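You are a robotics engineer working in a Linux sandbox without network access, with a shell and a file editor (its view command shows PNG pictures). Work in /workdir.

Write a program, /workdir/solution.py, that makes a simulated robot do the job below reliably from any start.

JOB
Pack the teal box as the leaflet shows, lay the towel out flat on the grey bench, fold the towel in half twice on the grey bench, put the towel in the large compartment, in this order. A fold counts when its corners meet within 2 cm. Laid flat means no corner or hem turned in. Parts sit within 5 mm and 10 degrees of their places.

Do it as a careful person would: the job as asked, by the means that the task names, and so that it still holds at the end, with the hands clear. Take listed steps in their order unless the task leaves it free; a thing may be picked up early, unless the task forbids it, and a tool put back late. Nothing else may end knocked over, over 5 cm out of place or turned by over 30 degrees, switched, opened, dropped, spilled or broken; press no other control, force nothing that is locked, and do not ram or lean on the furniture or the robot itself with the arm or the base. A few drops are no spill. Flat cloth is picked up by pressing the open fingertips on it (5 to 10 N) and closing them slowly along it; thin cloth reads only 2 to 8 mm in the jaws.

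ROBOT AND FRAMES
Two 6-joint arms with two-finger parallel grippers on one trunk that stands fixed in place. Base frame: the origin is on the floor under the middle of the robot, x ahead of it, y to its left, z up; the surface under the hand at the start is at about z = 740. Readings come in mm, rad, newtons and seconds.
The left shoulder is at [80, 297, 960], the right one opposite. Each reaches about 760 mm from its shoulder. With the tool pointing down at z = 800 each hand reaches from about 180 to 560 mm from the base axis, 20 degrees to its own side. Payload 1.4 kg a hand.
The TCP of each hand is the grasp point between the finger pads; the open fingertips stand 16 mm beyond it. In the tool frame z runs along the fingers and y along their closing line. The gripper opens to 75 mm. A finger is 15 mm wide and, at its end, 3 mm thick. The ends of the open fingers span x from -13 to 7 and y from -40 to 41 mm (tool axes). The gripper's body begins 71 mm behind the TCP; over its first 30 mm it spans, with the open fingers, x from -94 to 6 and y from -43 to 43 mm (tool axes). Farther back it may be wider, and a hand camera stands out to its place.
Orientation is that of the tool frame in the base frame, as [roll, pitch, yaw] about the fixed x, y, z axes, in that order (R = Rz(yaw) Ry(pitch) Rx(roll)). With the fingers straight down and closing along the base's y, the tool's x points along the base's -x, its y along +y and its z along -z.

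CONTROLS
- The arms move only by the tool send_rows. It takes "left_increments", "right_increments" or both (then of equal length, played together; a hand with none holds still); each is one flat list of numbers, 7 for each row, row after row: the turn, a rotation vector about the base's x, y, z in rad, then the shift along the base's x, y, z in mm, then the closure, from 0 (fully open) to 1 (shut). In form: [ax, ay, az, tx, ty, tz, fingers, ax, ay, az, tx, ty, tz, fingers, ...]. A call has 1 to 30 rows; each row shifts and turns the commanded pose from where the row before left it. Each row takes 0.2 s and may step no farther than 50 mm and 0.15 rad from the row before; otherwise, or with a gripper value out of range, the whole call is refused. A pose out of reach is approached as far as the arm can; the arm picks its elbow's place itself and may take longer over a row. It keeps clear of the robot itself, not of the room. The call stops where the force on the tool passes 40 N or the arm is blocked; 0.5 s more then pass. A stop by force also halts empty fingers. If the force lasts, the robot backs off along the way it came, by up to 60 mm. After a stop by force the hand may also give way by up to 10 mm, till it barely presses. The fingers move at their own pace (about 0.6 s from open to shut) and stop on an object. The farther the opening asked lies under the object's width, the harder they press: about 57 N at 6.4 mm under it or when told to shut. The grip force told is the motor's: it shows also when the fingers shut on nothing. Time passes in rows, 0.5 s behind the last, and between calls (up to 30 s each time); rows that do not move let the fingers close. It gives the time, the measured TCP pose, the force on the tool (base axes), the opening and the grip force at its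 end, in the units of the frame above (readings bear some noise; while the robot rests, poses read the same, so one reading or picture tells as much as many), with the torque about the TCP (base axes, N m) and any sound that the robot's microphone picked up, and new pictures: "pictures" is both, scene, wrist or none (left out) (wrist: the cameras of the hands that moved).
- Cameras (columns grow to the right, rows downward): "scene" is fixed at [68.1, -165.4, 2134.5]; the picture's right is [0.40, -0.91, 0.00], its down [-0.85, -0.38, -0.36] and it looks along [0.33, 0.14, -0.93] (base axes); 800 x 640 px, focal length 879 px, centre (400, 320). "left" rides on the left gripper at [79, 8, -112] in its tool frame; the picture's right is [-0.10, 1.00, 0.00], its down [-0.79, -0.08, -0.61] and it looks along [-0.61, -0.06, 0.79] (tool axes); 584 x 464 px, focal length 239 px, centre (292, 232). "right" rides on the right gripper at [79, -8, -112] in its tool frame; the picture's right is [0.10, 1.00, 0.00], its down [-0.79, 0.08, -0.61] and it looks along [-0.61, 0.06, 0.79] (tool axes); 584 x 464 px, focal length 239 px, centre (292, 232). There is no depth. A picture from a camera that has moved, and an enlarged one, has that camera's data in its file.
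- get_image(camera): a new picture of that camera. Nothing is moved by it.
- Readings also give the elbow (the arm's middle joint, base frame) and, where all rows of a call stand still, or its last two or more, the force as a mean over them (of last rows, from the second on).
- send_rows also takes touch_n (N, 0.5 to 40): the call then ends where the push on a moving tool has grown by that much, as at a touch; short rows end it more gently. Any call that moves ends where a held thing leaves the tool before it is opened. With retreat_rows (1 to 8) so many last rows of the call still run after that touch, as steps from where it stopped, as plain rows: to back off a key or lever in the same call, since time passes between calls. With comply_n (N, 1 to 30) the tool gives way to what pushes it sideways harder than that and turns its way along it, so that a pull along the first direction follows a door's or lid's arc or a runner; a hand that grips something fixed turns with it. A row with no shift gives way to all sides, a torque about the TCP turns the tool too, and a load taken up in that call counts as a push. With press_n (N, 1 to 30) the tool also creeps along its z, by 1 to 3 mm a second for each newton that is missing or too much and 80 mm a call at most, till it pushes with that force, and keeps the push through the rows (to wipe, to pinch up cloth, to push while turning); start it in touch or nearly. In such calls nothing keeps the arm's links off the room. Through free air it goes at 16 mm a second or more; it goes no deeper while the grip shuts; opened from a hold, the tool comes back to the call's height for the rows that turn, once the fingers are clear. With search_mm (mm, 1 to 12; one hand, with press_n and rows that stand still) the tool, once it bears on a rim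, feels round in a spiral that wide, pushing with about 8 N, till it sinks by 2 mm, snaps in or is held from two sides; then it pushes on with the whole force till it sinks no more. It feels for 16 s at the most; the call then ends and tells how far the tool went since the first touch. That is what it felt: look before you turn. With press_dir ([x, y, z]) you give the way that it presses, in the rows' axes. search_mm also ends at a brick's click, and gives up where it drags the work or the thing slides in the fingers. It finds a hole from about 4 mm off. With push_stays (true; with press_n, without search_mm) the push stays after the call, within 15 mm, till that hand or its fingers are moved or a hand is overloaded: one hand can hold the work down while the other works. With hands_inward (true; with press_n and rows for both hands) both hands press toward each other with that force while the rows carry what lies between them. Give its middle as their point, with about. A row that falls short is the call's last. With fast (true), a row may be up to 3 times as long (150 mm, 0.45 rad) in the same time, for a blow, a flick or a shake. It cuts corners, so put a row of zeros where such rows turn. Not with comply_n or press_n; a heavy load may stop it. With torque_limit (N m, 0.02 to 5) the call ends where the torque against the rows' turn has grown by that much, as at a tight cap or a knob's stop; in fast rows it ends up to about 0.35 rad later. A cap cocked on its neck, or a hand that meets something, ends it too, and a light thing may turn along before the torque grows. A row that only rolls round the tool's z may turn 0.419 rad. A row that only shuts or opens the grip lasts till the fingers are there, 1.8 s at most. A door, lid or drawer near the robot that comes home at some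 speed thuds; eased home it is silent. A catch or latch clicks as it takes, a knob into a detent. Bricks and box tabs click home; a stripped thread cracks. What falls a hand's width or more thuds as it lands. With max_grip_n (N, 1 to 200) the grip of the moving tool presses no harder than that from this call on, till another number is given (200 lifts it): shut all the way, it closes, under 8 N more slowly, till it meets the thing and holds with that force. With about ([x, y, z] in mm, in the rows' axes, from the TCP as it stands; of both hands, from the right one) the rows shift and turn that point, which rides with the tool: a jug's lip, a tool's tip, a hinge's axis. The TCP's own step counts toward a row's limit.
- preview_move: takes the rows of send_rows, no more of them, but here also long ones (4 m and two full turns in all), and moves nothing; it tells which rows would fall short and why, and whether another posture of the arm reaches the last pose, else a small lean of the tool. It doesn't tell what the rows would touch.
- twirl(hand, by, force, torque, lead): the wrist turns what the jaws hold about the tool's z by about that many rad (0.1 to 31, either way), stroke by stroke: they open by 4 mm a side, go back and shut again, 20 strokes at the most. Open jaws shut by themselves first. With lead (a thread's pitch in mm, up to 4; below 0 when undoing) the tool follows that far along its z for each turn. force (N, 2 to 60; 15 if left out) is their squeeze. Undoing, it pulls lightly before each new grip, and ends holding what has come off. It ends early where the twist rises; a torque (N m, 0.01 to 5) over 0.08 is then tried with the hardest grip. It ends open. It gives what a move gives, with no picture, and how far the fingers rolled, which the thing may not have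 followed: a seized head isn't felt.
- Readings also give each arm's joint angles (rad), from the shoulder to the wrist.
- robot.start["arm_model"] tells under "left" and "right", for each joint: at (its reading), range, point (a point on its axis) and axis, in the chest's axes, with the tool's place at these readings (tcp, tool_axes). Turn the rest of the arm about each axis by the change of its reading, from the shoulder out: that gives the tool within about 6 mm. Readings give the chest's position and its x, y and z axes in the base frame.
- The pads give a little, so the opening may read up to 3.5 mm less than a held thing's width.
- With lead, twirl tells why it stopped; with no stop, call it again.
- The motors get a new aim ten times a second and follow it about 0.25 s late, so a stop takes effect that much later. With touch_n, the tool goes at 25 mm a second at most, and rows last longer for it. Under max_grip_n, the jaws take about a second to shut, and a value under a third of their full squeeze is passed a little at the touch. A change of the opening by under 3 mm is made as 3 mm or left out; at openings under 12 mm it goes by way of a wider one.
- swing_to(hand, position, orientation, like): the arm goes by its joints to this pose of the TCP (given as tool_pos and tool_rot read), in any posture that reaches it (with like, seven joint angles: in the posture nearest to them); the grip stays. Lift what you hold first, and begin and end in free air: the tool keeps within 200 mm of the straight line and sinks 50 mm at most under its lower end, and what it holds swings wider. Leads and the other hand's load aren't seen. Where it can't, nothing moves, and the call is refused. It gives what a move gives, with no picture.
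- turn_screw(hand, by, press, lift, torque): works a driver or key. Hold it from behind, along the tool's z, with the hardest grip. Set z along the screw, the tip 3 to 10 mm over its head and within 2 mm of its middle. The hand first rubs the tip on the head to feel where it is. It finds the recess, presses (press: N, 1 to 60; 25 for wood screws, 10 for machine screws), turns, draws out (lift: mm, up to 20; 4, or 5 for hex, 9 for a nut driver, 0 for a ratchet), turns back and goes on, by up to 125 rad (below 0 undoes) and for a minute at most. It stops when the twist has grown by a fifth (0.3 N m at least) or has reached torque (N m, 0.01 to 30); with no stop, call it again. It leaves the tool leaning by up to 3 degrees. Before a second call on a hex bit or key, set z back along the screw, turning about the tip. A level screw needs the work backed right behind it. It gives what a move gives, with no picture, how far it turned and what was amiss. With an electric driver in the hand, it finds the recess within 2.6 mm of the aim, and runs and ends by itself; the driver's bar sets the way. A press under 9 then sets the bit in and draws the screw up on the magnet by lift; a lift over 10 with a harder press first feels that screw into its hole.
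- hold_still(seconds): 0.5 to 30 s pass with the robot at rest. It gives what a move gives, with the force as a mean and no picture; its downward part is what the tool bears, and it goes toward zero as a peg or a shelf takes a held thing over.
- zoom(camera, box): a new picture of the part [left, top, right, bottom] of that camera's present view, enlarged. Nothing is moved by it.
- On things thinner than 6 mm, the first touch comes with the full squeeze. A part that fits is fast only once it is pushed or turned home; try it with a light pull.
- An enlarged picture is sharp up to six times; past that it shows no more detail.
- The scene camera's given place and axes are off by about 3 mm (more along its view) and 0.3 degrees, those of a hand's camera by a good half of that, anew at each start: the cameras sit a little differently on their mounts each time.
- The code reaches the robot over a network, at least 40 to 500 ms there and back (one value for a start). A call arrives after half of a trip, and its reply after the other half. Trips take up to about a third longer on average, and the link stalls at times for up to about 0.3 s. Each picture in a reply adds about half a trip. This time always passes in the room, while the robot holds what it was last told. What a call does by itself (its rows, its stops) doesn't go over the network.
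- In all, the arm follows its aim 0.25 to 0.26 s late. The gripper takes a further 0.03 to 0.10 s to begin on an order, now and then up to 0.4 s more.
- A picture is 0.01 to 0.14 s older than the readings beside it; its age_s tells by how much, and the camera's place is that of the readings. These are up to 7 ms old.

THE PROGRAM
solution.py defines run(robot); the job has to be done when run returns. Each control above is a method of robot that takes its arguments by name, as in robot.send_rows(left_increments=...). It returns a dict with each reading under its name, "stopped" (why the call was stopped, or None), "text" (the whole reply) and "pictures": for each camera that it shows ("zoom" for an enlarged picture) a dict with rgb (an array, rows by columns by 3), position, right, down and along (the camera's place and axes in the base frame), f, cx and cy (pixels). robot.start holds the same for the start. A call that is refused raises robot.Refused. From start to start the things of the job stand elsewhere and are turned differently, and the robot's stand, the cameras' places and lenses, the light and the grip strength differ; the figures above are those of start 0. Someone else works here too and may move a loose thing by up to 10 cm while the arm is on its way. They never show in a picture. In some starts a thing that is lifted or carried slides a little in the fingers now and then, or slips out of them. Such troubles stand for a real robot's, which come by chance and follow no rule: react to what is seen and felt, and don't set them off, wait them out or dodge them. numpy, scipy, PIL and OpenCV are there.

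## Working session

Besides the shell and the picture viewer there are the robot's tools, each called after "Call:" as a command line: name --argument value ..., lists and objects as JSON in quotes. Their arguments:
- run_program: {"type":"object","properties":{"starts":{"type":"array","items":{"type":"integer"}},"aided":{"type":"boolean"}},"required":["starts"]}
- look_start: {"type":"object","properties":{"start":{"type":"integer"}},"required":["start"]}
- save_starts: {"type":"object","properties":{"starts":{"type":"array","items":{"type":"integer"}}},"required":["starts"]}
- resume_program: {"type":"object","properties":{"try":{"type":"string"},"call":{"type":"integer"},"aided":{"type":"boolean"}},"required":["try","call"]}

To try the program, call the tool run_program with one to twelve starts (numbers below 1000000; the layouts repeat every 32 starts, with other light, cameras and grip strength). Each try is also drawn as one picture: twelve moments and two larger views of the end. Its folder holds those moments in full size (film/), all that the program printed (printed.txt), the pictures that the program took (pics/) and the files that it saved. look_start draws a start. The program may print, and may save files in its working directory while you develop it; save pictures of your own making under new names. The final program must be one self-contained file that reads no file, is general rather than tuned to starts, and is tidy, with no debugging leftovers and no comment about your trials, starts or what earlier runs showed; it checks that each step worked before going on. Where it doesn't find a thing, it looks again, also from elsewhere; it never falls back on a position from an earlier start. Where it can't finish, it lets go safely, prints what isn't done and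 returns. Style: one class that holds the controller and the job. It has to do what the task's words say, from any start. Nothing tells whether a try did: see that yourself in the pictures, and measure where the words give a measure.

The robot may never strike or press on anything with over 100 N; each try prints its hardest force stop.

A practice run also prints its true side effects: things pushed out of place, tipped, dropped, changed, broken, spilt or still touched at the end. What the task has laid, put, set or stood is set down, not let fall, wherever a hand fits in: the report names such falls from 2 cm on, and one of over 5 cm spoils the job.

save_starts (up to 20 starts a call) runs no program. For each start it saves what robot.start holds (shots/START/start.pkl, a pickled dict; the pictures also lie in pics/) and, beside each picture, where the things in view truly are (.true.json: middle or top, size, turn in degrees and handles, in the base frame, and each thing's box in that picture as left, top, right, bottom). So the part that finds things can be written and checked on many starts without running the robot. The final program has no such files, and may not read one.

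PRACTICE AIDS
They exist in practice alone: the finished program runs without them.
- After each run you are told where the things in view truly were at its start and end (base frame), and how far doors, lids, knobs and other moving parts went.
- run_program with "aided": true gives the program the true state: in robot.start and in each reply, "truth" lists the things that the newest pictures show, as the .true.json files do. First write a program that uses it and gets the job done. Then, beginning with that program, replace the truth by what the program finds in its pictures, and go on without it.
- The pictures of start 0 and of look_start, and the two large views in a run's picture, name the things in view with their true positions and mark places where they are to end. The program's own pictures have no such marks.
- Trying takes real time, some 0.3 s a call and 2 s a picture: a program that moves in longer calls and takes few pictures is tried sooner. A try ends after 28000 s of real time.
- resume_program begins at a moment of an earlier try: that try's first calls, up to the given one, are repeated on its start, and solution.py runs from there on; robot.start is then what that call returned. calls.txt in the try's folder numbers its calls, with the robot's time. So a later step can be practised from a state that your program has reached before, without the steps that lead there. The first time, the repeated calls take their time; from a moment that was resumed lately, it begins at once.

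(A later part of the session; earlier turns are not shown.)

```bash
cd /workdir && cat src/c_vis.py src/d_cloth.py
```

```text
# ---------------------------------------------------------------- pictures

def white_balance(rgb):
    """Gains that turn the picture's prevailing greys into a neutral mid grey."""
    pixels = rgb[::3, ::3].reshape(-1, 3).astype(float)
    pixels = pixels[(pixels.min(1) > 0.6 * np.median(pixels)) & (pixels.max(1) < 250)] + 1
    tints = np.log(pixels / pixels.mean(1, keepdims=True))
    tint = np.median(tints, 0)
    for _ in range(3):
        distance = np.linalg.norm(tints - tint, axis=1)
        tint = np.median(tints[distance <= np.percentile(distance, 50)], 0)
    return 115 / np.median(pixels.mean(1)) / np.exp(tint)


def make_view(picture, gains=None):
    gains = white_balance(picture['rgb']) if gains is None else gains
    u, _, vt = np.linalg.svd(np.array([picture['right'], picture['down'], picture['along']]).T)
    image = cv2.GaussianBlur((picture['rgb'] * gains).astype(np.float32), (0, 0), 0.7)
    return Record(image=image, gains=gains, pose=pose(picture['position'], u @ vt), channels={},
                  focal=picture['f'], centre=np.array([picture['cx'], picture['cy']]) - 0.5,
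                  size=np.array(image.shape[1::-1]), riders=[])


def ride(view, blocks):
    """Note blocks that move with the camera and hide a part of its picture."""
    view.riders += [(np.linalg.inv(view.pose) @ frame, *rest) for frame, *rest in blocks]


def project(view, points):
    local = (points - view.pose[:3, 3]) @ view.pose[:3, :3]
    return view.centre + view.focal * local[..., :2] / np.maximum(local[..., 2:], 1.0)


def cast(view, pixels, z):
    """Where the rays through these pixels meet the level z."""
    slopes = (np.asarray(pixels, float) - view.centre) / view.focal
    rays = np.concatenate([slopes, np.ones_like(slopes[..., :1])], -1) @ view.pose[:3, :3].T
    return view.pose[:3, 3] + rays * (z - view.pose[2, 3]) / rays[..., 2:]


def sample(image, pixels, border=cv2.BORDER_REPLICATE):
    pixels = pixels.astype(np.float32)
    return cv2.remap(image, pixels[..., 0], pixels[..., 1], cv2.INTER_LINEAR, borderMode=border)


def top_view(view, image, corner, shape, cell, z):
    """The image as seen from straight above at level z; rows run along x, columns along y."""
    rows, columns = np.indices(shape)
    points = np.stack([corner[0] + rows * cell, corner[1] + columns * cell, np.full(shape, z)], -1)
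    return sample(image, project(view, points), cv2.BORDER_CONSTANT)


def tints(image):
    logs = np.log(np.maximum(image, 0) + 4)
    return logs[..., [0, 2]] - logs[..., [1]]


def likeness(view, colour):
    """From 0 to 1, how well each pixel matches the colour, whatever its shade."""
    if 'tints' not in view.channels:
        view.channels['tints'] = tints(view.image)
    tint = view.channels['tints']
    if colour == 'white':
        light = view.image.mean(2)
        around = np.minimum(cv2.blur(light, (int(view.focal / 15) | 1,) * 2), 115)
        return (np.clip(2 - np.linalg.norm(tint, axis=2) / 0.06, 0, 1)
                * np.clip((light / around - 1) / 0.25, 0, 1))
    wanted = np.array(COLOURS[colour], np.float32)
    depth = np.linalg.norm(wanted)
    share = tint @ wanted / depth ** 2
    off = np.abs(tint @ (wanted[::-1] * np.float32([1, -1]))) / depth
    return (np.clip((share - 0.35) / 0.25, 0, 1) * np.clip((1.7 - share) / 0.3, 0, 1)
            * np.clip(2 - off / (0.025 + 0.08 * depth), 0, 1))


def contrast(view, colour):
    """A linear mix of the picture's channels in which the colour stands out from grey."""
    if colour not in view.channels:
        if colour == 'white':
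            mix = np.full(3, 0.17)
        else:
            mix = np.exp(np.insert(COLOURS[colour], 1, 0))
            mix = unit(mix - mix.mean()) * (2.0 if colour == 'cream' else 1.3)
            mix -= 0.15 * (colour in ('red', 'green', 'blue', 'purple'))
        view.channels[colour] = view.image @ mix.astype(np.float32)
    return view.channels[colour]


def find_steps(image, pixels, normals, reach):
    """Offset and height of the best rise of the image along each normal."""
    offsets = np.arange(-reach - 1.5, reach + 1.6, 0.5)
    tangents = normals[:, ::-1] * (-1, 1)
    profile = sum(sample(image, (pixels + k * tangents)[:, None]
                         + offsets[None, :, None] * normals[:, None]) for k in (-1.5, 0, 1.5)) / 3
    rise, offsets = profile[:, 4:] - profile[:, :-4], offsets[2:-2]
    best = np.argmax(rise * np.exp(-0.5 * (offsets / reach) ** 2), 1).clip(1, len(offsets) - 2)
    before, peak, after = (rise[np.arange(len(best)), best + k] for k in (-1, 0, 1))
    between = np.clip(0.5 * (before - after) / np.minimum(before - 2 * peak + after, -1e-6), -1, 1)
    return offsets[best] + 0.5 * between, peak


def edge_errors(view, thing, blocks, reach):
    """For the thing's edge points in sight: offset in pixels, weight, and slopes.

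    The slopes are those against a nudge and against the bloom of each group of edges.
    """
    eye, axes = view.pose[:3, 3], view.pose[:3, :3]
    blocks = [*blocks, plate_block(), *((view.pose @ frame, *rest) for frame, *rest in view.riders)]
    found = [np.zeros((0, 10))]
    for bloom, (points, directions, colour) in zip(np.eye(2), outlines(thing, view)):
        pixels, depths = project(view, points), (points - eye) @ axes[:, 2]
        seen = (depths > 20) & (pixels > 3).all(1) & (pixels < view.size - 4).all(1)
        seen &= ~hidden(points, eye, blocks)
        if not seen.any():
            continue
        points, pixels, depths = points[seen], pixels[seen], depths[seen]
        normals = unit(project(view, points + directions[seen]) - pixels)[:, ::-1] * (1, -1)
        offsets, heights = find_steps(contrast(view, colour), pixels, normals, reach)
        slopes = np.c_[normals * view.focal, -(normals * (pixels - view.centre)).sum(1)]
        slopes = slopes / depths[:, None] @ axes.T
        found.append(np.c_[offsets, np.clip((heights - 1.5) / 3, 0, 1),
                           np.cross(points - thing.pose[:3, 3], slopes), slopes,
                           np.tile(bloom, (len(points), 1))])
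    found = np.vstack(found)
    return found[:, 0], found[:, 1], found[:, 2:]


def spread(tilt, yaw, shift, height):
    """Covariance of a pose, from its standard deviations in degrees and mm."""
    return np.diag([tilt * DEG, tilt * DEG, yaw * DEG, shift, shift, height]) ** 2


BLOOM = 0.4
EXACT, SHOVED = spread(0.003, 0.003, 0.01, 0.01), spread(0.01, 1.0, 3.5, 0.01)
JUST_GRIPPED, CARRIED = spread(0.5, 1.5, 1.5, 0.3), spread(0.5, 0.7, 0.35, 2.5)


def register(view, things, spreads, camera_spread=EXACT, blocks=(), reach=10, tries=1):
    """Fit the camera's pose and the things' poses to the edges in the picture.

    Things that are seated move with the box, if that comes first in the list.
    Returns the camera's step and covariance, the things' new poses, and for each thing how many
    edge points should be in sight and which share of them is where the fit puts it.
    """
    size = 6 + 8 * len(things)
    covariance, links = np.eye(size) * BLOOM ** 2, np.eye(size)
    slots = [np.arange(6 + 8 * i, 14 + 8 * i) for i in range(len(things))]
    covariance[:6, :6] = camera_spread
    for thing, slot, block in zip(things, slots, spreads):
        covariance[np.ix_(slot[:6], slot[:6])] = block
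        if thing.seated and things[0].kind == 'box':
            inside = np.linalg.inv(things[0].pose) @ thing.pose
            links[slot[:6], 6:12] = jacobian(lambda step: nudged(things[0].pose, step) @ inside,
                                             np.zeros(6))
    covariance = links @ covariance @ links.T
    prior, scatter = np.linalg.inv(covariance), np.linalg.cholesky(covariance)
    random, best = np.random.default_rng(0), None
    for attempt in range(tries):
        x = scatter @ random.standard_normal(size) * (attempt > 0)
        for radius in np.geomspace(reach, 2, 7):
            moved = Record(**{**vars(view), 'pose': nudged(view.pose, x[:6])})
            bodies = [new_thing(thing.name, thing.kind, nudged(thing.pose, x[slot[:6]]))
                      for thing, slot in zip(things, slots)]
            errors = []
            for body, slot in zip(bodies, slots):
                others = [b for other in bodies if other is not body for b in solid_blocks(other)]
                offsets, weights, slopes = edge_errors(moved, body, others + list(blocks), radius)
                rows, shifts = np.zeros((len(offsets), size)), slopes[:, 3:6]
                lever = body.pose[:3, 3] - moved.pose[:3, 3]
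                rows[:, slot] = slopes
                rows[:, :6] = -np.c_[slopes[:, :3] + np.cross(lever, shifts), shifts]
                errors.append((offsets - slopes[:, 6:] @ x[slot[6:]], weights, rows))
            offsets, weights, rows = (np.concatenate(part) for part in zip(*errors))
            step = np.zeros(size)
            for _ in range(4):
                trust = 0.4 * weights / (1 + ((offsets - rows @ step) / (radius / 3)) ** 2)
                information = prior + rows.T @ (rows * trust[:, None])
                step = np.linalg.solve(information, rows.T @ (trust * offsets) - prior @ x)
            x = x + step
        hits = np.array([(w * (np.abs(o - r @ step) < 1.2)).sum() for o, w, r in errors])
        counts = np.array([len(o) for o, _, _ in errors])
        score = hits.sum() - 0.3 * counts.sum() - x @ prior @ x
        if best is None or score > best.score:
            best = Record(score=score, step=x[:6], covariance=np.linalg.inv(information)[:6, :6],
                          poses=[nudged(t.pose, x[slot[:6]]) for t, slot in zip(things, slots)],
                          counts=counts, shares=hits / np.maximum(counts, 1))
    return best


def match_outline(top, corner, cell, draw, yaws):
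    """Score, place and yaw at which the pattern that draw(frame) makes best fits a top view."""
    best = (-1.0, None, None)
    for yaw in yaws:
        pattern = draw(level_pose(0, 0, 0, yaw))
        scores = cv2.matchTemplate(top, pattern, cv2.TM_CCOEFF) / (pattern.var() * pattern.size)
        cells = np.array(np.unravel_index(np.argmax(scores), scores.shape))
        if scores.max() > best[0]:
            best = (scores.max(), corner + (cells + np.array(pattern.shape) // 2) * cell, yaw)
    return best


def paint(layers, frame, cell):
    """A top view of polygons with grey values, just large enough to hold the first."""
    half = (np.abs(transform(frame, layers[0][0])[:, :2]).max(0) / cell).astype(int) + 1
    canvas = np.zeros(2 * half + 1, np.float32)
    for polygon, value in layers:
        cells = transform(frame, polygon)[:, :2] / cell + half
        cv2.fillConvexPoly(canvas, np.int32(cells[:, ::-1] * 16), value, shift=4)
    return canvas


def detect_box(view):
    corner, cell, (length, width, height) = np.array([60.0, -250.0]), 3.0, BOX_SIZE
    top = top_view(view, likeness(view, 'teal'), corner, (260, 320), cell, BENCH + height)
    layers = [(rectangle(0, 0, length + 2 * grow, width + 2 * grow, 0), value)
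              for grow, value in ((14, 0.0), (4, 1.0), (-7, 0.0))]
    score, place, yaw = match_outline(top, corner, cell, lambda frame: paint(layers, frame, cell),
                                      np.arange(-40, 41, 4) * DEG)
    return score, level_pose(*place, BENCH, yaw)


def detect_inlay(view, level):
    corner, cell, (length, width, height) = np.array([100.0, -450.0]), 2.5, SIZES['inlay']
    top = np.log(top_view(view, view.image.mean(2), corner, (310, 460), cell, level + height) + 30)
    top = np.clip((top - cv2.GaussianBlur(top, (0, 0), 12)) / 0.15, -1, 1)
    layers = [(rectangle(0, 0, length + 8, width + 8, 0), 0.0),
              (rectangle(0, 0, length - 2, width - 2, 0), 1.0)]
    layers += [(rectangle(x, y, *(np.array(HOLE_SIZES[kind]) - 2), 0), -1.0)
               for kind, x, y in LEAFLET.values()]
    score, place, yaw = match_outline(top, corner, cell, lambda frame: paint(layers, frame, cell),
                                      np.arange(0, 360, 5) * DEG)
    return score, level_pose(*place, level + height / 2, yaw)


def resting_poses(kind):
    """The ways a part can rest, as poses over a point of the surface; upright ones first."""
    x, y, z = np.array(SIZES[kind]) / 2
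    on_side = pose((0, 0, x), rotation((0, np.pi / 2, 0)))
    if kind == 'bottle':
        ways = [(pose((0, 0, z)), [0]), (on_side, range(0, 360, 15))]
    else:
        on_end = pose((0, 0, y), rotation((np.pi / 2, 0, 0)))
        ways = [(way, range(0, 180, 15)) for way in (pose((0, 0, z)), on_side, on_end)]
    return [level_pose(0, 0, 0, yaw * DEG) @ way for way, yaws in ways for yaw in yaws]


def part_pattern(view, kind, frame, radius):
    """Masks of a part's body, its cap or band and its surroundings, centred on its middle."""
    def fill(points, value):
        pixels = project(view, transform(frame, points)) - project(view, frame[:3, 3]) + radius
        cv2.fillConvexPoly(labels, cv2.convexHull(np.int32(pixels * 16)), value, shift=4)

    labels = np.zeros((2 * radius + 1,) * 2, np.uint8)
    eye = transform(np.linalg.inv(frame), view.pose[:3, 3])
    if kind == 'bottle':
        layers = [(body_points(kind), 1), (cap_points(), 2)]
        layers = layers if eye[2] > 0 else layers[::-1]
    else:
        x, _, z = np.array(SIZES[kind]) / 2
        layers = [(body_points(kind), 1),
                  (block_corners((np.sign(eye[0]) * x, 0, 0), (0, BAND, z - 1)), 2),
                  (block_corners((0, 0, np.sign(eye[2]) * z), (x - 1, BAND, 0)), 2)]
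    for points, value in layers:
        fill(points, value)
    border = cv2.dilate(labels, np.ones((radius // 6 * 2 + 1,) * 2, np.uint8)) > 0
    masks = [labels == 1, labels == 2, border & (labels == 0)]
    return [mask.astype(np.float32) / max(mask.sum(), 1) for mask in masks]


def detect_part(view, thing, support):
    """Score and pose of the best match of a bottle or soap; support(x, y) is the level there."""
    body = likeness(view, thing.name)
    mark = likeness(view, 'white' if thing.kind == 'bottle' else 'gold')
    solid = cv2.morphologyEx(np.uint8(body > 0.5), cv2.MORPH_OPEN, np.ones((3, 3), np.uint8))
    count, _, stats, centres = cv2.connectedComponentsWithStats(
        cv2.dilate(solid, np.ones((7, 7), np.uint8)))
    best = (0.0, None)
    for i in 1 + np.argsort(-stats[1:, 4])[:12]:
        spot = cast(view, centres[i], BENCH + 25)
        level = support(*spot[:2])
        if level is None:
            continue
        radius = int(46 * view.focal / np.linalg.norm(spot - view.pose[:3, 3]))
        low = np.maximum(stats[i, :2] - radius, 0)
        window = np.s_[low[1]:stats[i, 1] + stats[i, 3] + radius,
                       low[0]:stats[i, 0] + stats[i, 2] + radius]
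        for way in resting_poses(thing.kind):
            masks = part_pattern(view, thing.kind, shifted(way, (*spot[:2], level)), radius)
            inside, marked, around = (
                cv2.filter2D(image[window], -1, mask, borderType=cv2.BORDER_CONSTANT)
                for image, mask in zip((body, mark, body), masks))
            if thing.kind == 'bottle':
                scores = (inside - around) * (0.75 + 0.25 * marked)
            else:
                scores = (inside - 0.7 * around) * (0.3 + 0.7 * marked)
            scores -= 0.1 * (way[2, 2] < 0.5)
            if scores.max() > best[0]:
                pixel = np.unravel_index(np.argmax(scores), scores.shape)[::-1] + low
                best = (scores.max(), pose(cast(view, pixel, level + way[2, 3]), way[:3, :3]))
    return best


def cloth_map(view, colour, things):
    """Where on the map of the bench cloth of this colour lies."""
    seen = top_view(view, likeness(view, colour), MAP_CORNER, MAP_SHAPE, MAP_CELL, BENCH + 15)
    _, labels, stats, _ = cv2.connectedComponentsWithStats(np.uint8(seen > 0.3))
    return (labels > 0) & (stats[labels, 4] * MAP_CELL ** 2 > 6000)


# ---------------------------------------------------------------- the towel's shape

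def left_of(direction):
    return np.array([-direction[1], direction[0]])


def towel_mask(view, corner, size, thickness):
    """The largest patch of towel on a map with 1 mm cells, less what its thickness adds."""
    like = likeness(view, 'towel')
    seen = np.minimum(*[top_view(view, like, corner, size, 1.0, BENCH + z) for z in (1, thickness)])
    seen = cv2.morphologyEx(np.uint8(seen > 0.4), cv2.MORPH_CLOSE, np.ones((5, 5)))
    count, labels, stats, _ = cv2.connectedComponentsWithStats(seen)
    return labels == (1 + stats[1:, 4].argmax() if count > 1 else -1)


def towel_shape(view, corner, size):
    """What a picture shows of the towel: its points, its outline and the rectangle around it."""
    mask = towel_mask(view, corner, size, LAYER)
    if mask.sum() < 0.08 * TOWEL ** 2 or mask.sum() > mask[2:-2, 2:-2].sum():
        return None
    slab = towel_mask(view, corner, size, min(LAYER * TOWEL ** 2 / mask.sum(), 4 * LAYER))
    points = np.argwhere(mask) + corner
    outline = max(cv2.findContours(np.uint8(mask), cv2.RETR_EXTERNAL, cv2.CHAIN_APPROX_NONE)[0],
                  key=len)[:, 0, ::-1] + corner
    spans = np.linalg.norm(outline[::3, None] - outline[::3], axis=2)
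    ends = outline[::3][list(np.unravel_index(spans.argmax(), spans.shape))]
    corners = cv2.boxPoints(cv2.minAreaRect(np.float32(np.argwhere(slab) + corner))).astype(float)
    return Record(points=points, outline=outline, centre=points.mean(0), ends=ends, corners=corners,
                  share=slab.sum() / TOWEL ** 2, span=spans.max(),
                  size=np.sort(np.linalg.norm(corners[:2] - corners[1:3], axis=1)))


def sides_of(shape):
    """The sides of the rectangle around the towel, and by how much the cloth misses their ends."""
    sides = []
    for a, b in zip(shape.corners, np.roll(shape.corners, 1, 0)):
        across = left_of(unit(b - a))
        ends = np.array([a, b] if a[1] > b[1] else [b, a])
        misses = [np.linalg.norm(shape.outline - end, axis=1).min() for end in ends]
        sides.append(Record(ends=ends, length=np.linalg.norm(b - a), miss=max(misses),
                            inward=across * np.sign(across @ (shape.corners.mean(0) - a))))
    return sides


def is_folded(shape, times):
    """Whether the towel lies neatly, folded so many times."""
    least, most, miss = FOLDED_SIZES[times]
    return (np.all((least <= shape.size) & (shape.size <= most))
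            and max(side.miss for side in sides_of(shape)) < miss
            and shape.share * TOWEL ** 2 > 0.86 * shape.size.prod())


def tip_at(shape, point):
    """The tip of cloth next to a point, and the direction that leads into it."""
    point = shape.outline[np.linalg.norm(shape.outline - point, axis=1).argmin()]
    near = shape.points[np.linalg.norm(shape.points - point, axis=1) < 45]
    return Record(point=point, inward=unit(near.mean(0) - point))


def apex_of(shape):
    """The outline's farthest point from the line between its ends, and how far that is."""
    heights = np.abs((shape.outline - shape.ends[0]) @ left_of(unit(shape.ends[1] - shape.ends[0])))
    return shape.outline[heights.argmax()], heights.max()
```

```bash
cd /workdir && cat src/f_see.py src/g_pack.py
```

```text
    # ------------------------------------------------------------ seeing

    def scene_view(self, points=None):
        """A picture of the scene camera, enlarged so that it just holds the points."""
        if points is None:
            view = self.scene = make_view(self.robot.get_image(camera='scene')['pictures']['scene'])
        else:
            pixels, whole = project(self.scene, points), self.scene.size
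            size = whole * np.clip(((pixels.max(0) - pixels.min(0)) / whole).max(), 1 / 6, 1)
            low = np.clip((pixels.max(0) + pixels.min(0) - size) / 2, 0, whole - size)
            reply = self.robot.zoom(camera='scene', box=[round(v) for v in (*low, *(low + size))])
            view = make_view(reply['pictures']['zoom'], self.scene.gains)
        view.pose[2, 3] += self.scene_lift
        return view

    def known(self, but=None):
        return [thing for thing in self.things.values() if thing.pose is not None and thing is not but]

    def relocate(self, thing, frame):
        """Note a thing's new pose; what is seated in it goes along."""
        for other in self.known(thing):
            if other.seated and thing in (self.box, self.inlay):
                other.pose = frame @ np.linalg.inv(thing.pose) @ other.pose
        thing.pose = frame

    def support(self, x, y):
        """The level that a part rests on at this place, or None off the bench."""
        local = transform(np.linalg.inv(self.box.pose), (x, y, BENCH))
        if local[1] > BOX_SIZE[1] / 2 + 60 or not PLATE_FRONT - 30 < x < self.box.pose[0, 3] + 430:
            return None
        if (np.abs(local[:2]) > np.array(BOX_SIZE[:2]) / 2).any():
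            return BENCH
        return BENCH + FLOOR + SIZES['inlay'][2] * (self.inlay.seated and local[0] > DIVIDER_X)

    def track(self, view, thing, frame, doubt, tries=1):
        """Fit a thing near the given pose; returns the share of its edges found, and its pose."""
        blocks = [block for other in self.known(thing) for block in solid_blocks(other)]
        reach = np.clip(8 * view.focal / np.linalg.norm(frame[:3, 3] - view.pose[:3, 3]), 5, 14)
        fit = register(view, [new_thing(thing.name, thing.kind, frame)], [doubt], blocks=blocks,
                       reach=reach, tries=tries)
        self.note('track', thing.name, fit.counts[0], fit.shares[0], fit.poses[0][:3, 3], gap(fit.poses[0], frame)[3:])  #dbg
        return fit.shares[0] * (fit.counts[0] >= 25), fit.poses[0]

    def sightings(self, view, thing):
        """Fits of a thing in a picture: where it was, then where it may have got to."""
        if thing.pose is not None:
            yield self.track(view, thing, thing.pose, spread(0.01, 2, 2, 0.01))
        if thing.kind == 'box':
            score, frame = detect_box(view)
        elif thing.kind == 'inlay':
            score, frame = max((detect_inlay(view, BENCH + lift) for lift in (0, BOX_SIZE[2])),
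                               key=lambda match: match[0])
        else:
            score, frame = detect_part(view, thing, self.support)
        self.note('find', thing.name, float(score))  #dbg
        if score > (0.4 if thing.kind == 'inlay' else 0.1):
            yield self.track(view, thing, frame, spread(0.01, 5, 4, 0.01), 3)
            if thing is not self.box:
                share, frame = self.track(view, thing, frame, spread(15, 8, 6, 10), 25)
                yield share - 0.15, frame

    def find(self, view, thing):
        """Look for a thing in a picture, and note its pose if it is there."""
        best, found = 0.4 if thing.kind in ('box', 'inlay') else 0.55, None
        for share, frame in self.sightings(view, thing):
            if share > best:
                best, found = share + 0.05, frame
            if best > 0.85:
                break
        if found is not None and thing.pose is None:
            thing.pose = found
        elif found is not None:
            self.relocate(thing, found)
        return found is not None

    def confirm(self, view, thing):
        """Whether the picture shows a thing in its place."""
        if thing is self.box or not (thing is self.inlay or self.inlay.seated):
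            return False
        share, frame = self.track(view, thing, self.goal(thing), spread(0.01, 1, 1, 0.01))
        if share > (0.5 if thing.seated else 0.8):
            thing.pose, thing.seated = frame, True
        return share > (0.5 if thing.seated else 0.8)

    def find_box(self):
        """Find the box, and by its size in the picture how high the scene camera truly is."""
        if not self.find(self.scene_view(), self.box):
            raise Setback('the teal box is not in sight')
        view = self.scene_view(transform(self.box.pose, block_corners((0, 0, 20), (200, 150, 30))))
        share, frame = self.track(view, self.box, self.box.pose, spread(0.01, 1, 6, 6), 4)
        if share > 0.7:
            self.scene_lift += BENCH - frame[2, 3]
            self.box.pose = shifted(frame, UP * (BENCH - frame[2, 3]))
            self.scene_view()

    def survey(self):
        """With the arms aside, find where everything is now."""
        self.park()
        if self.box.pose is None:
            self.find_box()
        area = block_corners((65, -200, 30), (255, 320, 30))
        view = self.scene_view(transform(self.box.pose, area))
        lost = []
        for thing in self.things.values():
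            if not self.confirm(view, thing) and not self.find(view, thing):
                lost += [] if thing.seated else [thing]
            elif thing.seated:
                thing.seated = self.is_seated(thing)
        if lost:
            whole = self.scene_view()
            lost = [thing for thing in lost if not self.find(whole, thing)]
        if self.box in lost:
            raise Setback('the teal box is not in sight')
        for thing in lost:
            thing.pose = None
        self.cloth = cloth_map(view, 'towel', self.known())
        self.ground |= footprint(np.vstack([
            transform(frame, block_corners(centre, half)) for thing in self.known()
            for frame, centre, half in solid_blocks(thing)]))

    def camera(self, arm, errors):
        return self.modelled_tool(arm, errors) @ pose(errors[9:]) @ arm.mount

    def hand_view(self, arm):
        reply = self.robot.get_image(camera=arm.hand)
        view = make_view(reply['pictures'][arm.hand])
        self.truth = reply.get('truth')  #dbg
        view.pose = self.tool(arm) @ pose(arm.errors[9:]) @ arm.mount
        ride(view, hand_blocks(self.tool(arm), arm.width))
        return view

    def look(self, arm, loose=None, learn=False, tries=1):
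        """Correct the tool's pose by what its camera sees, and the poses of the loose things.

        Returns the picture and, for each thing in it, the share of its edges that was found.
        """
        view, loose = self.hand_view(arm), loose or {}
        if arm.held:
            self.see_hold(arm, view)
        view.pose = self.camera(arm, arm.errors)
        slopes = jacobian(lambda errors: self.camera(arm, errors), arm.errors)
        doubt = slopes @ arm.doubt @ slopes.T + spread(0.3, 0.3, 1.0, 0.8)
        things = self.known(arm.held and arm.held.thing)
        spreads = [loose.get(thing.name, spread(0.01, 0.15, 0.4, 0.01) if thing.kind in ('box', 'inlay')
                             else spread(0.3, 1.5, 0.7, 0.5)) for thing in things]
        for tries in (tries, tries + 8):
            fit = register(view, things, spreads, doubt, reach=8 if tries == 1 else 14, tries=tries)
            if (fit.shares > 0.45)[fit.counts >= 25].all():
                break
        shares = {thing.name: share for thing, share, count in zip(things, fit.shares, fit.counts)
                  if count >= 25}
        self.note('look', arm.hand, fit.step / np.r_[DEG, DEG, DEG, 1, 1, 1], {t.name: (int(c), round(float(s), 2)) for t, s, c in zip(things, fit.shares, fit.counts) if c})  #dbg
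        if fit.shares @ fit.counts < max(0.4 * fit.counts.sum(), 50):
            return view, {}
        view.pose = nudged(view.pose, fit.step)
        if learn:
            gain = arm.doubt @ slopes.T @ np.linalg.inv(doubt)
            arm.errors = arm.errors + gain @ fit.step
            arm.doubt = arm.doubt - gain @ (doubt - fit.covariance) @ gain.T
        tool = view.pose @ np.linalg.inv(pose(arm.errors[9:]) @ arm.mount)
        arm.residual = np.linalg.inv(self.modelled_tool(arm, arm.errors)) @ tool
        for thing, frame in zip(things, fit.poses):
            if thing.name in loose and shares.get(thing.name, 0) > 0.3:
                self.relocate(thing, frame)
        if arm.held:
            arm.held.thing.pose = tool @ arm.held.pose
        self.overlay(view, self.known())  #dbg
        return view, shares

    def overlay(self, view, things):  #dbg
        import os, pickle; os.makedirs('ov', exist_ok=True)  #dbg
        name = f"ov/{self.reply['t']:06.1f}"  #dbg
        T = {t['name'].split()[0]: t for t in self.truth or [] if t['name'].endswith(('bottle', 'soap', 'inlay'))}  #dbg
        for a in self.arms.values():  #dbg
            if a.held and a.held.thing.name in T and 'foam' in T and self.inlay.seated:  #dbg
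                h = a.held.thing; self.note('TRUE', h.name, h.pose[:3, 3] - self.inlay.pose[:3, 3] - np.subtract(T[h.name]['centre'], T['foam']['centre']), T[h.name]['centre'][2], T[h.name]['tilt'], np.degrees(np.arccos(abs(h.pose[2, 2]))))  #dbg
        im = cv2.resize(np.uint8(np.clip(view.image[:, :, ::-1] * 1.15, 0, 255)), None, fx=2, fy=2)  #dbg
        for t in things:  #dbg
            blocks = [b for o in things if o is not t for b in solid_blocks(o)] + [(view.pose @ f, c, h) for f, c, h in view.riders[:7]]  #dbg
            for p, d, c in outlines(t, view):  #dbg
                for u in project(view, p[~hidden(p, view.pose[:3, 3], blocks)]):  #dbg
                    if np.abs(u).max() < 2000: cv2.circle(im, tuple(np.int32(u * 32 + 8)), 12, (0, 255, 255), -1, shift=4)  #dbg
        cv2.imwrite(name + '.jpg', im)  #dbg

    @staticmethod
    def holds(arm):
        return arm.held is not None and abs(arm.width - arm.held.width) < 6

    def see_hold(self, arm, view):
        """Measure how the held thing sits in the fingers; it may have slid."""
        held, tool = arm.held, self.tool(arm)
        if not self.holds(arm):
            raise Setback(f'the {held.thing.name} slipped out of the fingers')
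        thing = new_thing(held.thing.name, held.thing.kind, tool @ held.expected)
        blocks = [block for other in self.known(held.thing) for block in solid_blocks(other)]
        fit = register(view, [thing], [held.doubt], blocks=blocks)
        self.note('hold', fit.counts[0], fit.shares[0], gap(fit.poses[0], thing.pose) / np.r_[DEG, DEG, DEG, 1, 1, 1], arm.width)  #dbg
        if fit.shares[0] < 0.6:
            swivel = np.r_[tool[:3, 1], np.cross(tool[:3, 1], thing.pose[:3, 3] - tool[:3, 3])]
            loose = held.doubt + np.outer(swivel, swivel) * (9 * DEG) ** 2 + spread(0, 0, 0, 7)
            slid = register(view, [thing], [loose], blocks=blocks, tries=14)
            self.note('slid?', slid.counts[0], slid.shares[0], gap(slid.poses[0], thing.pose) / np.r_[DEG, DEG, DEG, 1, 1, 1], slid.score, fit.score)  #dbg
            if slid.shares[0] > max(fit.shares[0] + 0.25, 0.55) and slid.score > fit.score + 15:
                fit, held.expected = slid, np.linalg.inv(tool) @ slid.poses[0]
        if fit.shares[0] > 0.4:
            held.pose = np.linalg.inv(tool) @ fit.poses[0]
        thing.pose = tool @ held.pose
        ride(view, [(frame, centre, np.add(half, 1.5)) for frame, centre, half in solid_blocks(thing)])

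    def lookouts(self, arm, spots):
        """Tool poses, in reach and above everything, from which the camera sees one of the spots."""
        found = []
        for spot, turn, tilt in itertools.product(spots, range(-60, 61, 30), (-10, 10, 30, 45)):
            yaw = heading(spot - arm.base) + turn * DEG
            sight = tool_pose((0, 0, 0), yaw, (tilt + 20) * DEG)[:3, 2]
            tool = tool_pose(spot, yaw, tilt * DEG)
            tool = shifted(tool, -270 * sight - tool[:3, :3] @ arm.mount[:3, 3])
            tool[2, 3] = max(tool[2, 3], TRAVEL_HEIGHT + 10)
            if (PLATE_FRONT + 100 < tool[0, 3] < self.box.pose[0, 3] + 150
                    and slack(arm, joints_for(arm, tool)) > 8 * DEG):
                found.append(tool)
        return found

    def calibrate(self, arm, pictures=5):
        """Learn how far the arm's readings are off, from the poses where that is least known."""
        def doubt_at(tool):
            posed = Record(**{**vars(arm), 'q': joints_for(arm, tool), 'command': joints_for(arm, tool)})
            slopes = jacobian(lambda errors: self.camera(posed, errors), arm.errors)
            return np.diag(slopes @ arm.doubt @ slopes.T) @ np.repeat([150 ** 2, 1], 3)

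        def in_sight(tool):
            view = Record(pose=tool @ arm.mount, focal=1.0, centre=np.zeros(2))
            slopes = project(view, marks)
            return np.sum((np.abs(slopes[:, 0]) < 1.1) & (-0.9 < slopes[:, 1]) & (slopes[:, 1] < -0.15)
                          & (np.linalg.norm(marks - view.pose[:3, 3], axis=1) < 450))

        marks = [thing.pose[:3, 3] for thing in self.known() if thing is not self.box]
        marks = np.vstack([marks, transform(self.box.pose, along_outline(
            rectangle(0, 0, *BOX_SIZE), 100)[0])])
        tools = sorted(self.lookouts(arm, marks), key=in_sight, reverse=True)
        tools = [tool for tool in tools if in_sight(tool) >= 0.4 * in_sight(tools[0])]
        learned = 0
        for _ in range(min(pictures + 4, len(tools))):
            choice = np.argmax([doubt_at(tool) for tool in tools]) if learned else 0
            self.travel({arm.hand: tools.pop(choice)})
            learned += bool(self.look(arm, learn=True, tries=(16, 4, 2, 1)[min(learned, 3)])[1])
            self.note('errors', arm.errors / np.r_[[DEG] * 6, [1] * 6], np.sqrt(np.diag(arm.doubt)) / np.r_[[DEG] * 6, [1] * 6])  #dbg
            if learned == pictures:
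                break
        if not learned:
            raise Setback(f'the {arm.hand} hand camera does not find the box')
        self.park()

    # ------------------------------------------------------------ packing

    def goal(self, thing):
        if thing is self.inlay:
            return self.box.pose @ pose((SMALL_X, 0, FLOOR + SIZES['inlay'][2] / 2))
        kind, x, y = LEAFLET[thing.name]
        return self.inlay.pose @ pose((x, y, (SIZES[kind][2] - SIZES['inlay'][2]) / 2))

    def is_seated(self, thing):
        """Whether a thing is in its recess; a part that is halfway in slides home by itself."""
        error = np.linalg.inv(self.goal(thing)) @ thing.pose
        turn = np.arccos(np.clip(abs(error[2, 2]), 0, 1))
        if thing.kind != 'bottle':
            along = error[0, 0] if thing is self.inlay else abs(error[0, 0])
            turn = max(turn, np.arccos(np.clip(along, -1, 1)))
        self.note('seat', thing.name, error[:3, 3], turn / DEG)  #dbg
        height, angle = (5, 3 * DEG) if thing is self.inlay else (10, 8 * DEG)
        return np.hypot(*error[:2, 3]) < 4.5 and abs(error[2, 3]) < height and turn < angle

    def relays(self, thing, heights, upright):
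        """Free places to set a thing down on the way, so as to take a better hold of it."""
        half = np.array(SIZES[thing.kind]) / 2
        if thing is self.inlay:
            ways = [level_pose(0, 0, half[2], yaw * DEG) for yaw in range(0, 360, 30)]
            states = [self.box.pose @ level_pose(DIVIDER_X, side * 84, BOX_SIZE[2] + half[2], yaw)
                      for side in (-1, 1) for yaw in (-np.pi / 2, np.pi / 2)]
        else:
            ways = [way for way in resting_poses(thing.kind) if way[2, 2] > 0.5 or not upright]
            states = [self.box.pose @ shifted(way, (LARGE_X + x, y, FLOOR))
                      for way in ways for x in (-40, 30) for y in (-40, 40)]
        body = np.array(list(itertools.product(*(np.linspace(-h, h, 2 + int(h / 9)) for h in half))))
        taken = np.where(self.ground, grown(heights, 12), np.inf)
        spots = np.argwhere(taken[::14, ::14] <= BENCH) * 14 * MAP_CELL + MAP_CORNER
        states += [shifted(way, (x, y, BENCH)) for way in ways for x, y in spots
                   if x > PLATE_FRONT + 80]
        return [state for state in states
                if heights_at(taken if state[2, 3] < BENCH + half.max() + 1 and self.support(*state[:2, 3]) == BENCH
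                              else heights, transform(state, body)).max()
                <= transform(state, body)[:, 2].min() + 1]

    def plan(self, thing, barred):
        """The first move of the cheapest way to bring a thing to its place.

        The first states are the thing's pose and, as the closing fingers turn a soap square to
        them, poses a little askew from it. The goal follows, then places to regrasp from.
        """
        options = grasps(thing.kind)
        heights = height_map(self.known(), self.cloth, thing)
        maps = [(grown(heights, 2.5), 1.0, np.inf), (grown(heights, 7.5), 2.5, 1.5)]
        skews = np.array([0, 12, -12, 24, -24] if thing.kind == 'soap' else [0]) * DEG
        for effort, limit in enumerate((5, 20, np.inf)):
            states = [nudged(thing.pose, np.r_[UP * skew, 0, 0, 0]) for skew in skews]
            states += [self.goal(thing)] + (self.relays(thing, heights, effort == 1) if effort else [])
            costs, twins = (np.concatenate(part, 1) for part in zip(*(
                grasp_costs(arm, states, thing.kind, options, maps, SPARE)
                for arm in self.arms.values())))
            costs[:len(skews)] += 5 * np.abs(skews)[:, None]
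            for state, column in barred:
                costs[state, column] = np.inf
            total, route = cheapest_route(costs, np.tile([3 + g.cost for g in options], 2), len(skews))
            self.note('plan', thing.name, len(states), total - 3, route and [(HANDS[c // len(options)], int(c % len(options)), int(a), states[b][:3, 3].round().tolist(), round(heading(states[b][:, 0]) / DEG)) for c, a, b in route])  #dbg
            if total - 3 < limit:
                column, source, state = route[0]
                grasp = options[column % len(options)]
                before = np.linalg.inv(states[source]) @ twins[source, column]
                return Record(arm=self.arms[HANDS[column // len(options)]], key=(source, column),
                              skew=np.r_[UP * skews[source], 0, 0, 0], grasp=before @ grasp.tool,
                              width=grasp.width, final=state == len(skews),
                              place=twins[state, column] @ np.linalg.inv(before))
        raise Setback(f'no hand reaches the {thing.name}')

    def plan_in_reach(self, thing):
        """A move that the robot's own preview accepts as well."""
        barred = set()
        while True:
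            move = self.plan(thing, barred)
            margin = np.array([-6, 0, -3]) * (len(barred) < 16)
            target = nudged(thing.pose, move.skew) @ move.grasp
            above = shifted(target, lift_of(target))
            path = self.route(move.arm, above)
            path = path[::max(len(path) // 8, 1)] + [above, target, shifted(target, margin)]
            if self.feasible(move.arm, path):
                return move
            barred.add(move.key)

    def pick(self, thing, move):
        arm, grasp, width, meant = move.arm, move.grasp, move.width, thing.pose
        arm.opening = min(width + SPARE + 6 * (thing is self.inlay) + 30 * abs(move.skew[2]), OPEN)
        target = nudged(thing.pose, move.skew) @ grasp
        lift = lift_of(target)
        self.travel({arm.hand: shifted(target, lift)})
        resting = np.abs(thing.pose[2, :3]).max() > 0.995
        doubt = spread(0.3, 3, 3, 0.5) if resting else spread(4, 4, 3, 3)
        for share in (0.38, 0.0):
            _, shares = self.look(arm, {thing.name: doubt}, learn=share > 0)
            if shares.get(thing.name, 0) < 0.3 + share / 3 or np.linalg.norm(gap(thing.pose, meant)[3:]) > 9:
                thing.pose = None
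                raise Setback(f'the {thing.name} is not where it was')
            target = shifted(nudged(thing.pose, move.skew) @ grasp, share * lift)
            self.approach(arm, target, 4.0 if share else 2.5, back=0.2 * lift)
        self.set_fingers({arm.hand: 0}, 3, max_grip_n=GRIP_FORCE[thing.kind])
        self.note('grip', arm.width, self.reply[arm.hand + '_gripper_force'])  #dbg
        if not -5 < arm.width - width < 4:
            raise Setback(f'the fingers did not get hold of the {thing.name}')
        # The pads centre the thing between them and turn it square to them.
        error = gap(np.linalg.inv(self.tool(arm)) @ target, pose())
        seat = nudged(pose(), error * (0, 1, 0, 1, 0, 1)) @ np.linalg.inv(grasp)
        arm.held = Record(thing=thing, pose=seat, expected=seat, width=arm.width, doubt=JUST_GRIPPED,
                          home=self.tool(arm) @ seat)
        self.look(arm)
        arm.held.expected, arm.held.doubt = arm.held.pose, CARRIED
        self.glide(arm, shifted(self.tool(arm), lift), 10)

    def carry_to(self, arm, frame, step=5.0):
        """Bring the held thing to a pose; returns how far it stays off."""
        self.glide(arm, frame @ np.linalg.inv(arm.held.pose), step)
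        return (self.tool(arm) @ arm.held.pose)[:3, 3] - frame[:3, 3]

    def insert(self, arm, thing, turn):
        """Lower the held thing into its place, guided by the hand camera."""
        loose = {'box': SHOVED, 'inlay': spread(0.01, 0.2, 0.5, 0.01)}
        half = np.array(SIZES[thing.kind]) / 2

        def at(height, shift=0.0, lean=0.0):
            tilt = rotation(np.array([3.5, -8, 0]) * lean * DEG)
            return self.goal(thing) @ pose((shift, shift, height) - half, tilt) @ pose(half) @ turn

        if thing is self.inlay:
            # It goes in by one lowered corner, which the box's walls then guide.
            high, low, foot = (54, 3, 1), (38, 3, 1), -half
            stages = [(27, 3, 1), (26, -1.5, 1), (25, -1.5, 0.7), (23, -1, 0.35), (17, -0.5), (9,)]
        else:
            high, low, foot, stages = (40,), (24,), -half * UP, [(13,)]
        for _ in range(5):
            for _ in range(4):
                if 'box' not in self.look(arm, loose)[1]:
                    raise Setback('the box is not where it was')
                if np.linalg.norm(gap(thing.pose, at(*high))[3:] * (1, 1, 0.5)) < 6:
                    break
                self.carry_to(arm, at(*high), 10)
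            offset = self.approach(arm, at(*low) @ np.linalg.inv(arm.held.pose), 1.3,
                                   transform(arm.held.pose @ np.linalg.inv(turn), foot))
            for stage in stages:
                off = self.carry_to(arm, shifted(at(*stage), offset), 4) + offset
                self.note('stage', stage, off, self.reply[arm.hand + '_ft_force'])  #dbg
            if off[2] < 5:
                off = self.carry_to(arm, at(0), 4)
                self.note('stage', 0, off, self.reply[arm.hand + '_ft_force'])  #dbg
                self.look(arm, loose)
                if np.linalg.norm(gap(thing.pose, at(0))[3:]) < 7 and thing.pose[2, 2] ** 2 > 0.98:
                    return
            self.note('not in', gap(thing.pose, self.goal(thing)))  #dbg
            rise = at(*high)[2, 3] - (self.tool(arm) @ arm.held.pose)[2, 3]
            self.glide(arm, shifted(self.tool(arm), UP * rise), 6)
        raise Setback(f'the {thing.name} does not go into its place')

    def set_down(self, arm, frame):
        self.travel({arm.hand: shifted(frame @ np.linalg.inv(arm.held.pose), UP * HOVER)})
        for height, step in ((16, 10), (0, 4)):
            self.look(arm)
            off = self.carry_to(arm, shifted(frame, UP * height), step)
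        if off[2] > 1:
            self.carry_to(arm, shifted(frame, -2 * UP))

    def let_go(self, arm):
        """Open the fingers just enough and draw the hand up."""
        if arm.held:
            arm.held.thing.pose = self.tool(arm) @ arm.held.pose if self.holds(arm) else None
        arm.held = None
        if arm.opening < arm.width - 3:
            self.set_fingers({arm.hand: arm.width + 11}, 2)
        tool = self.tool(arm)
        if tool[2, 3] < TRAVEL_HEIGHT - 40:
            self.move({arm.hand: line(tool, shifted(tool, lift_of(tool) * 0.3), 6)
                       + line(shifted(tool, lift_of(tool) * 0.3), shifted(tool, lift_of(tool)), 15)})

    def put_back(self, arm):
        """Free a hand; what it still holds goes back to where it came from."""
        for _ in range(2):
            with contextlib.suppress(Setback):
                if self.holds(arm):
                    self.set_down(arm, arm.held.home)
                break
        with contextlib.suppress(Setback):
            self.let_go(arm)

    def advance(self, thing):
        """Make one move with a thing: into its place, or to where that can be done from."""
        move = self.plan_in_reach(thing)
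        arm, turn = move.arm, np.linalg.inv(self.goal(thing)) @ move.place
        self.pick(thing, move)
        if not move.final:
            self.set_down(arm, move.place)
            self.let_go(arm)
            return
        self.travel({arm.hand: shifted(move.place @ np.linalg.inv(arm.held.pose), UP * HOVER)})
        self.insert(arm, thing, turn)
        self.let_go(arm)
        thing.pose, thing.seated = self.goal(thing) @ turn, True
        _, shares = self.look(arm, {'box': SHOVED, thing.name: spread(1.5, 2, 0.7, 3)})
        thing.seated = shares.get(thing.name, 0) > 0.35 and self.is_seated(thing)

    def pack(self):
        self.survey()
        for arm in self.arms.values():
            self.calibrate(arm)
        for name in ('inlay', *LEAFLET):
            thing = self.things[name]
            for _ in range(8):
                try:
                    self.survey()
                    if thing.pose is None:
                        raise Setback(f'the {name} is not in sight')
                    self.advance(thing)
                except Setback as setback:
                    print(setback)
                    self.note('SETBACK', setback)  #dbg
                    for arm in self.arms.values():
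                        self.put_back(arm)
                if thing.seated:
                    break
            else:
                raise Setback(f'the {name} is not in its place')
        self.survey()
```

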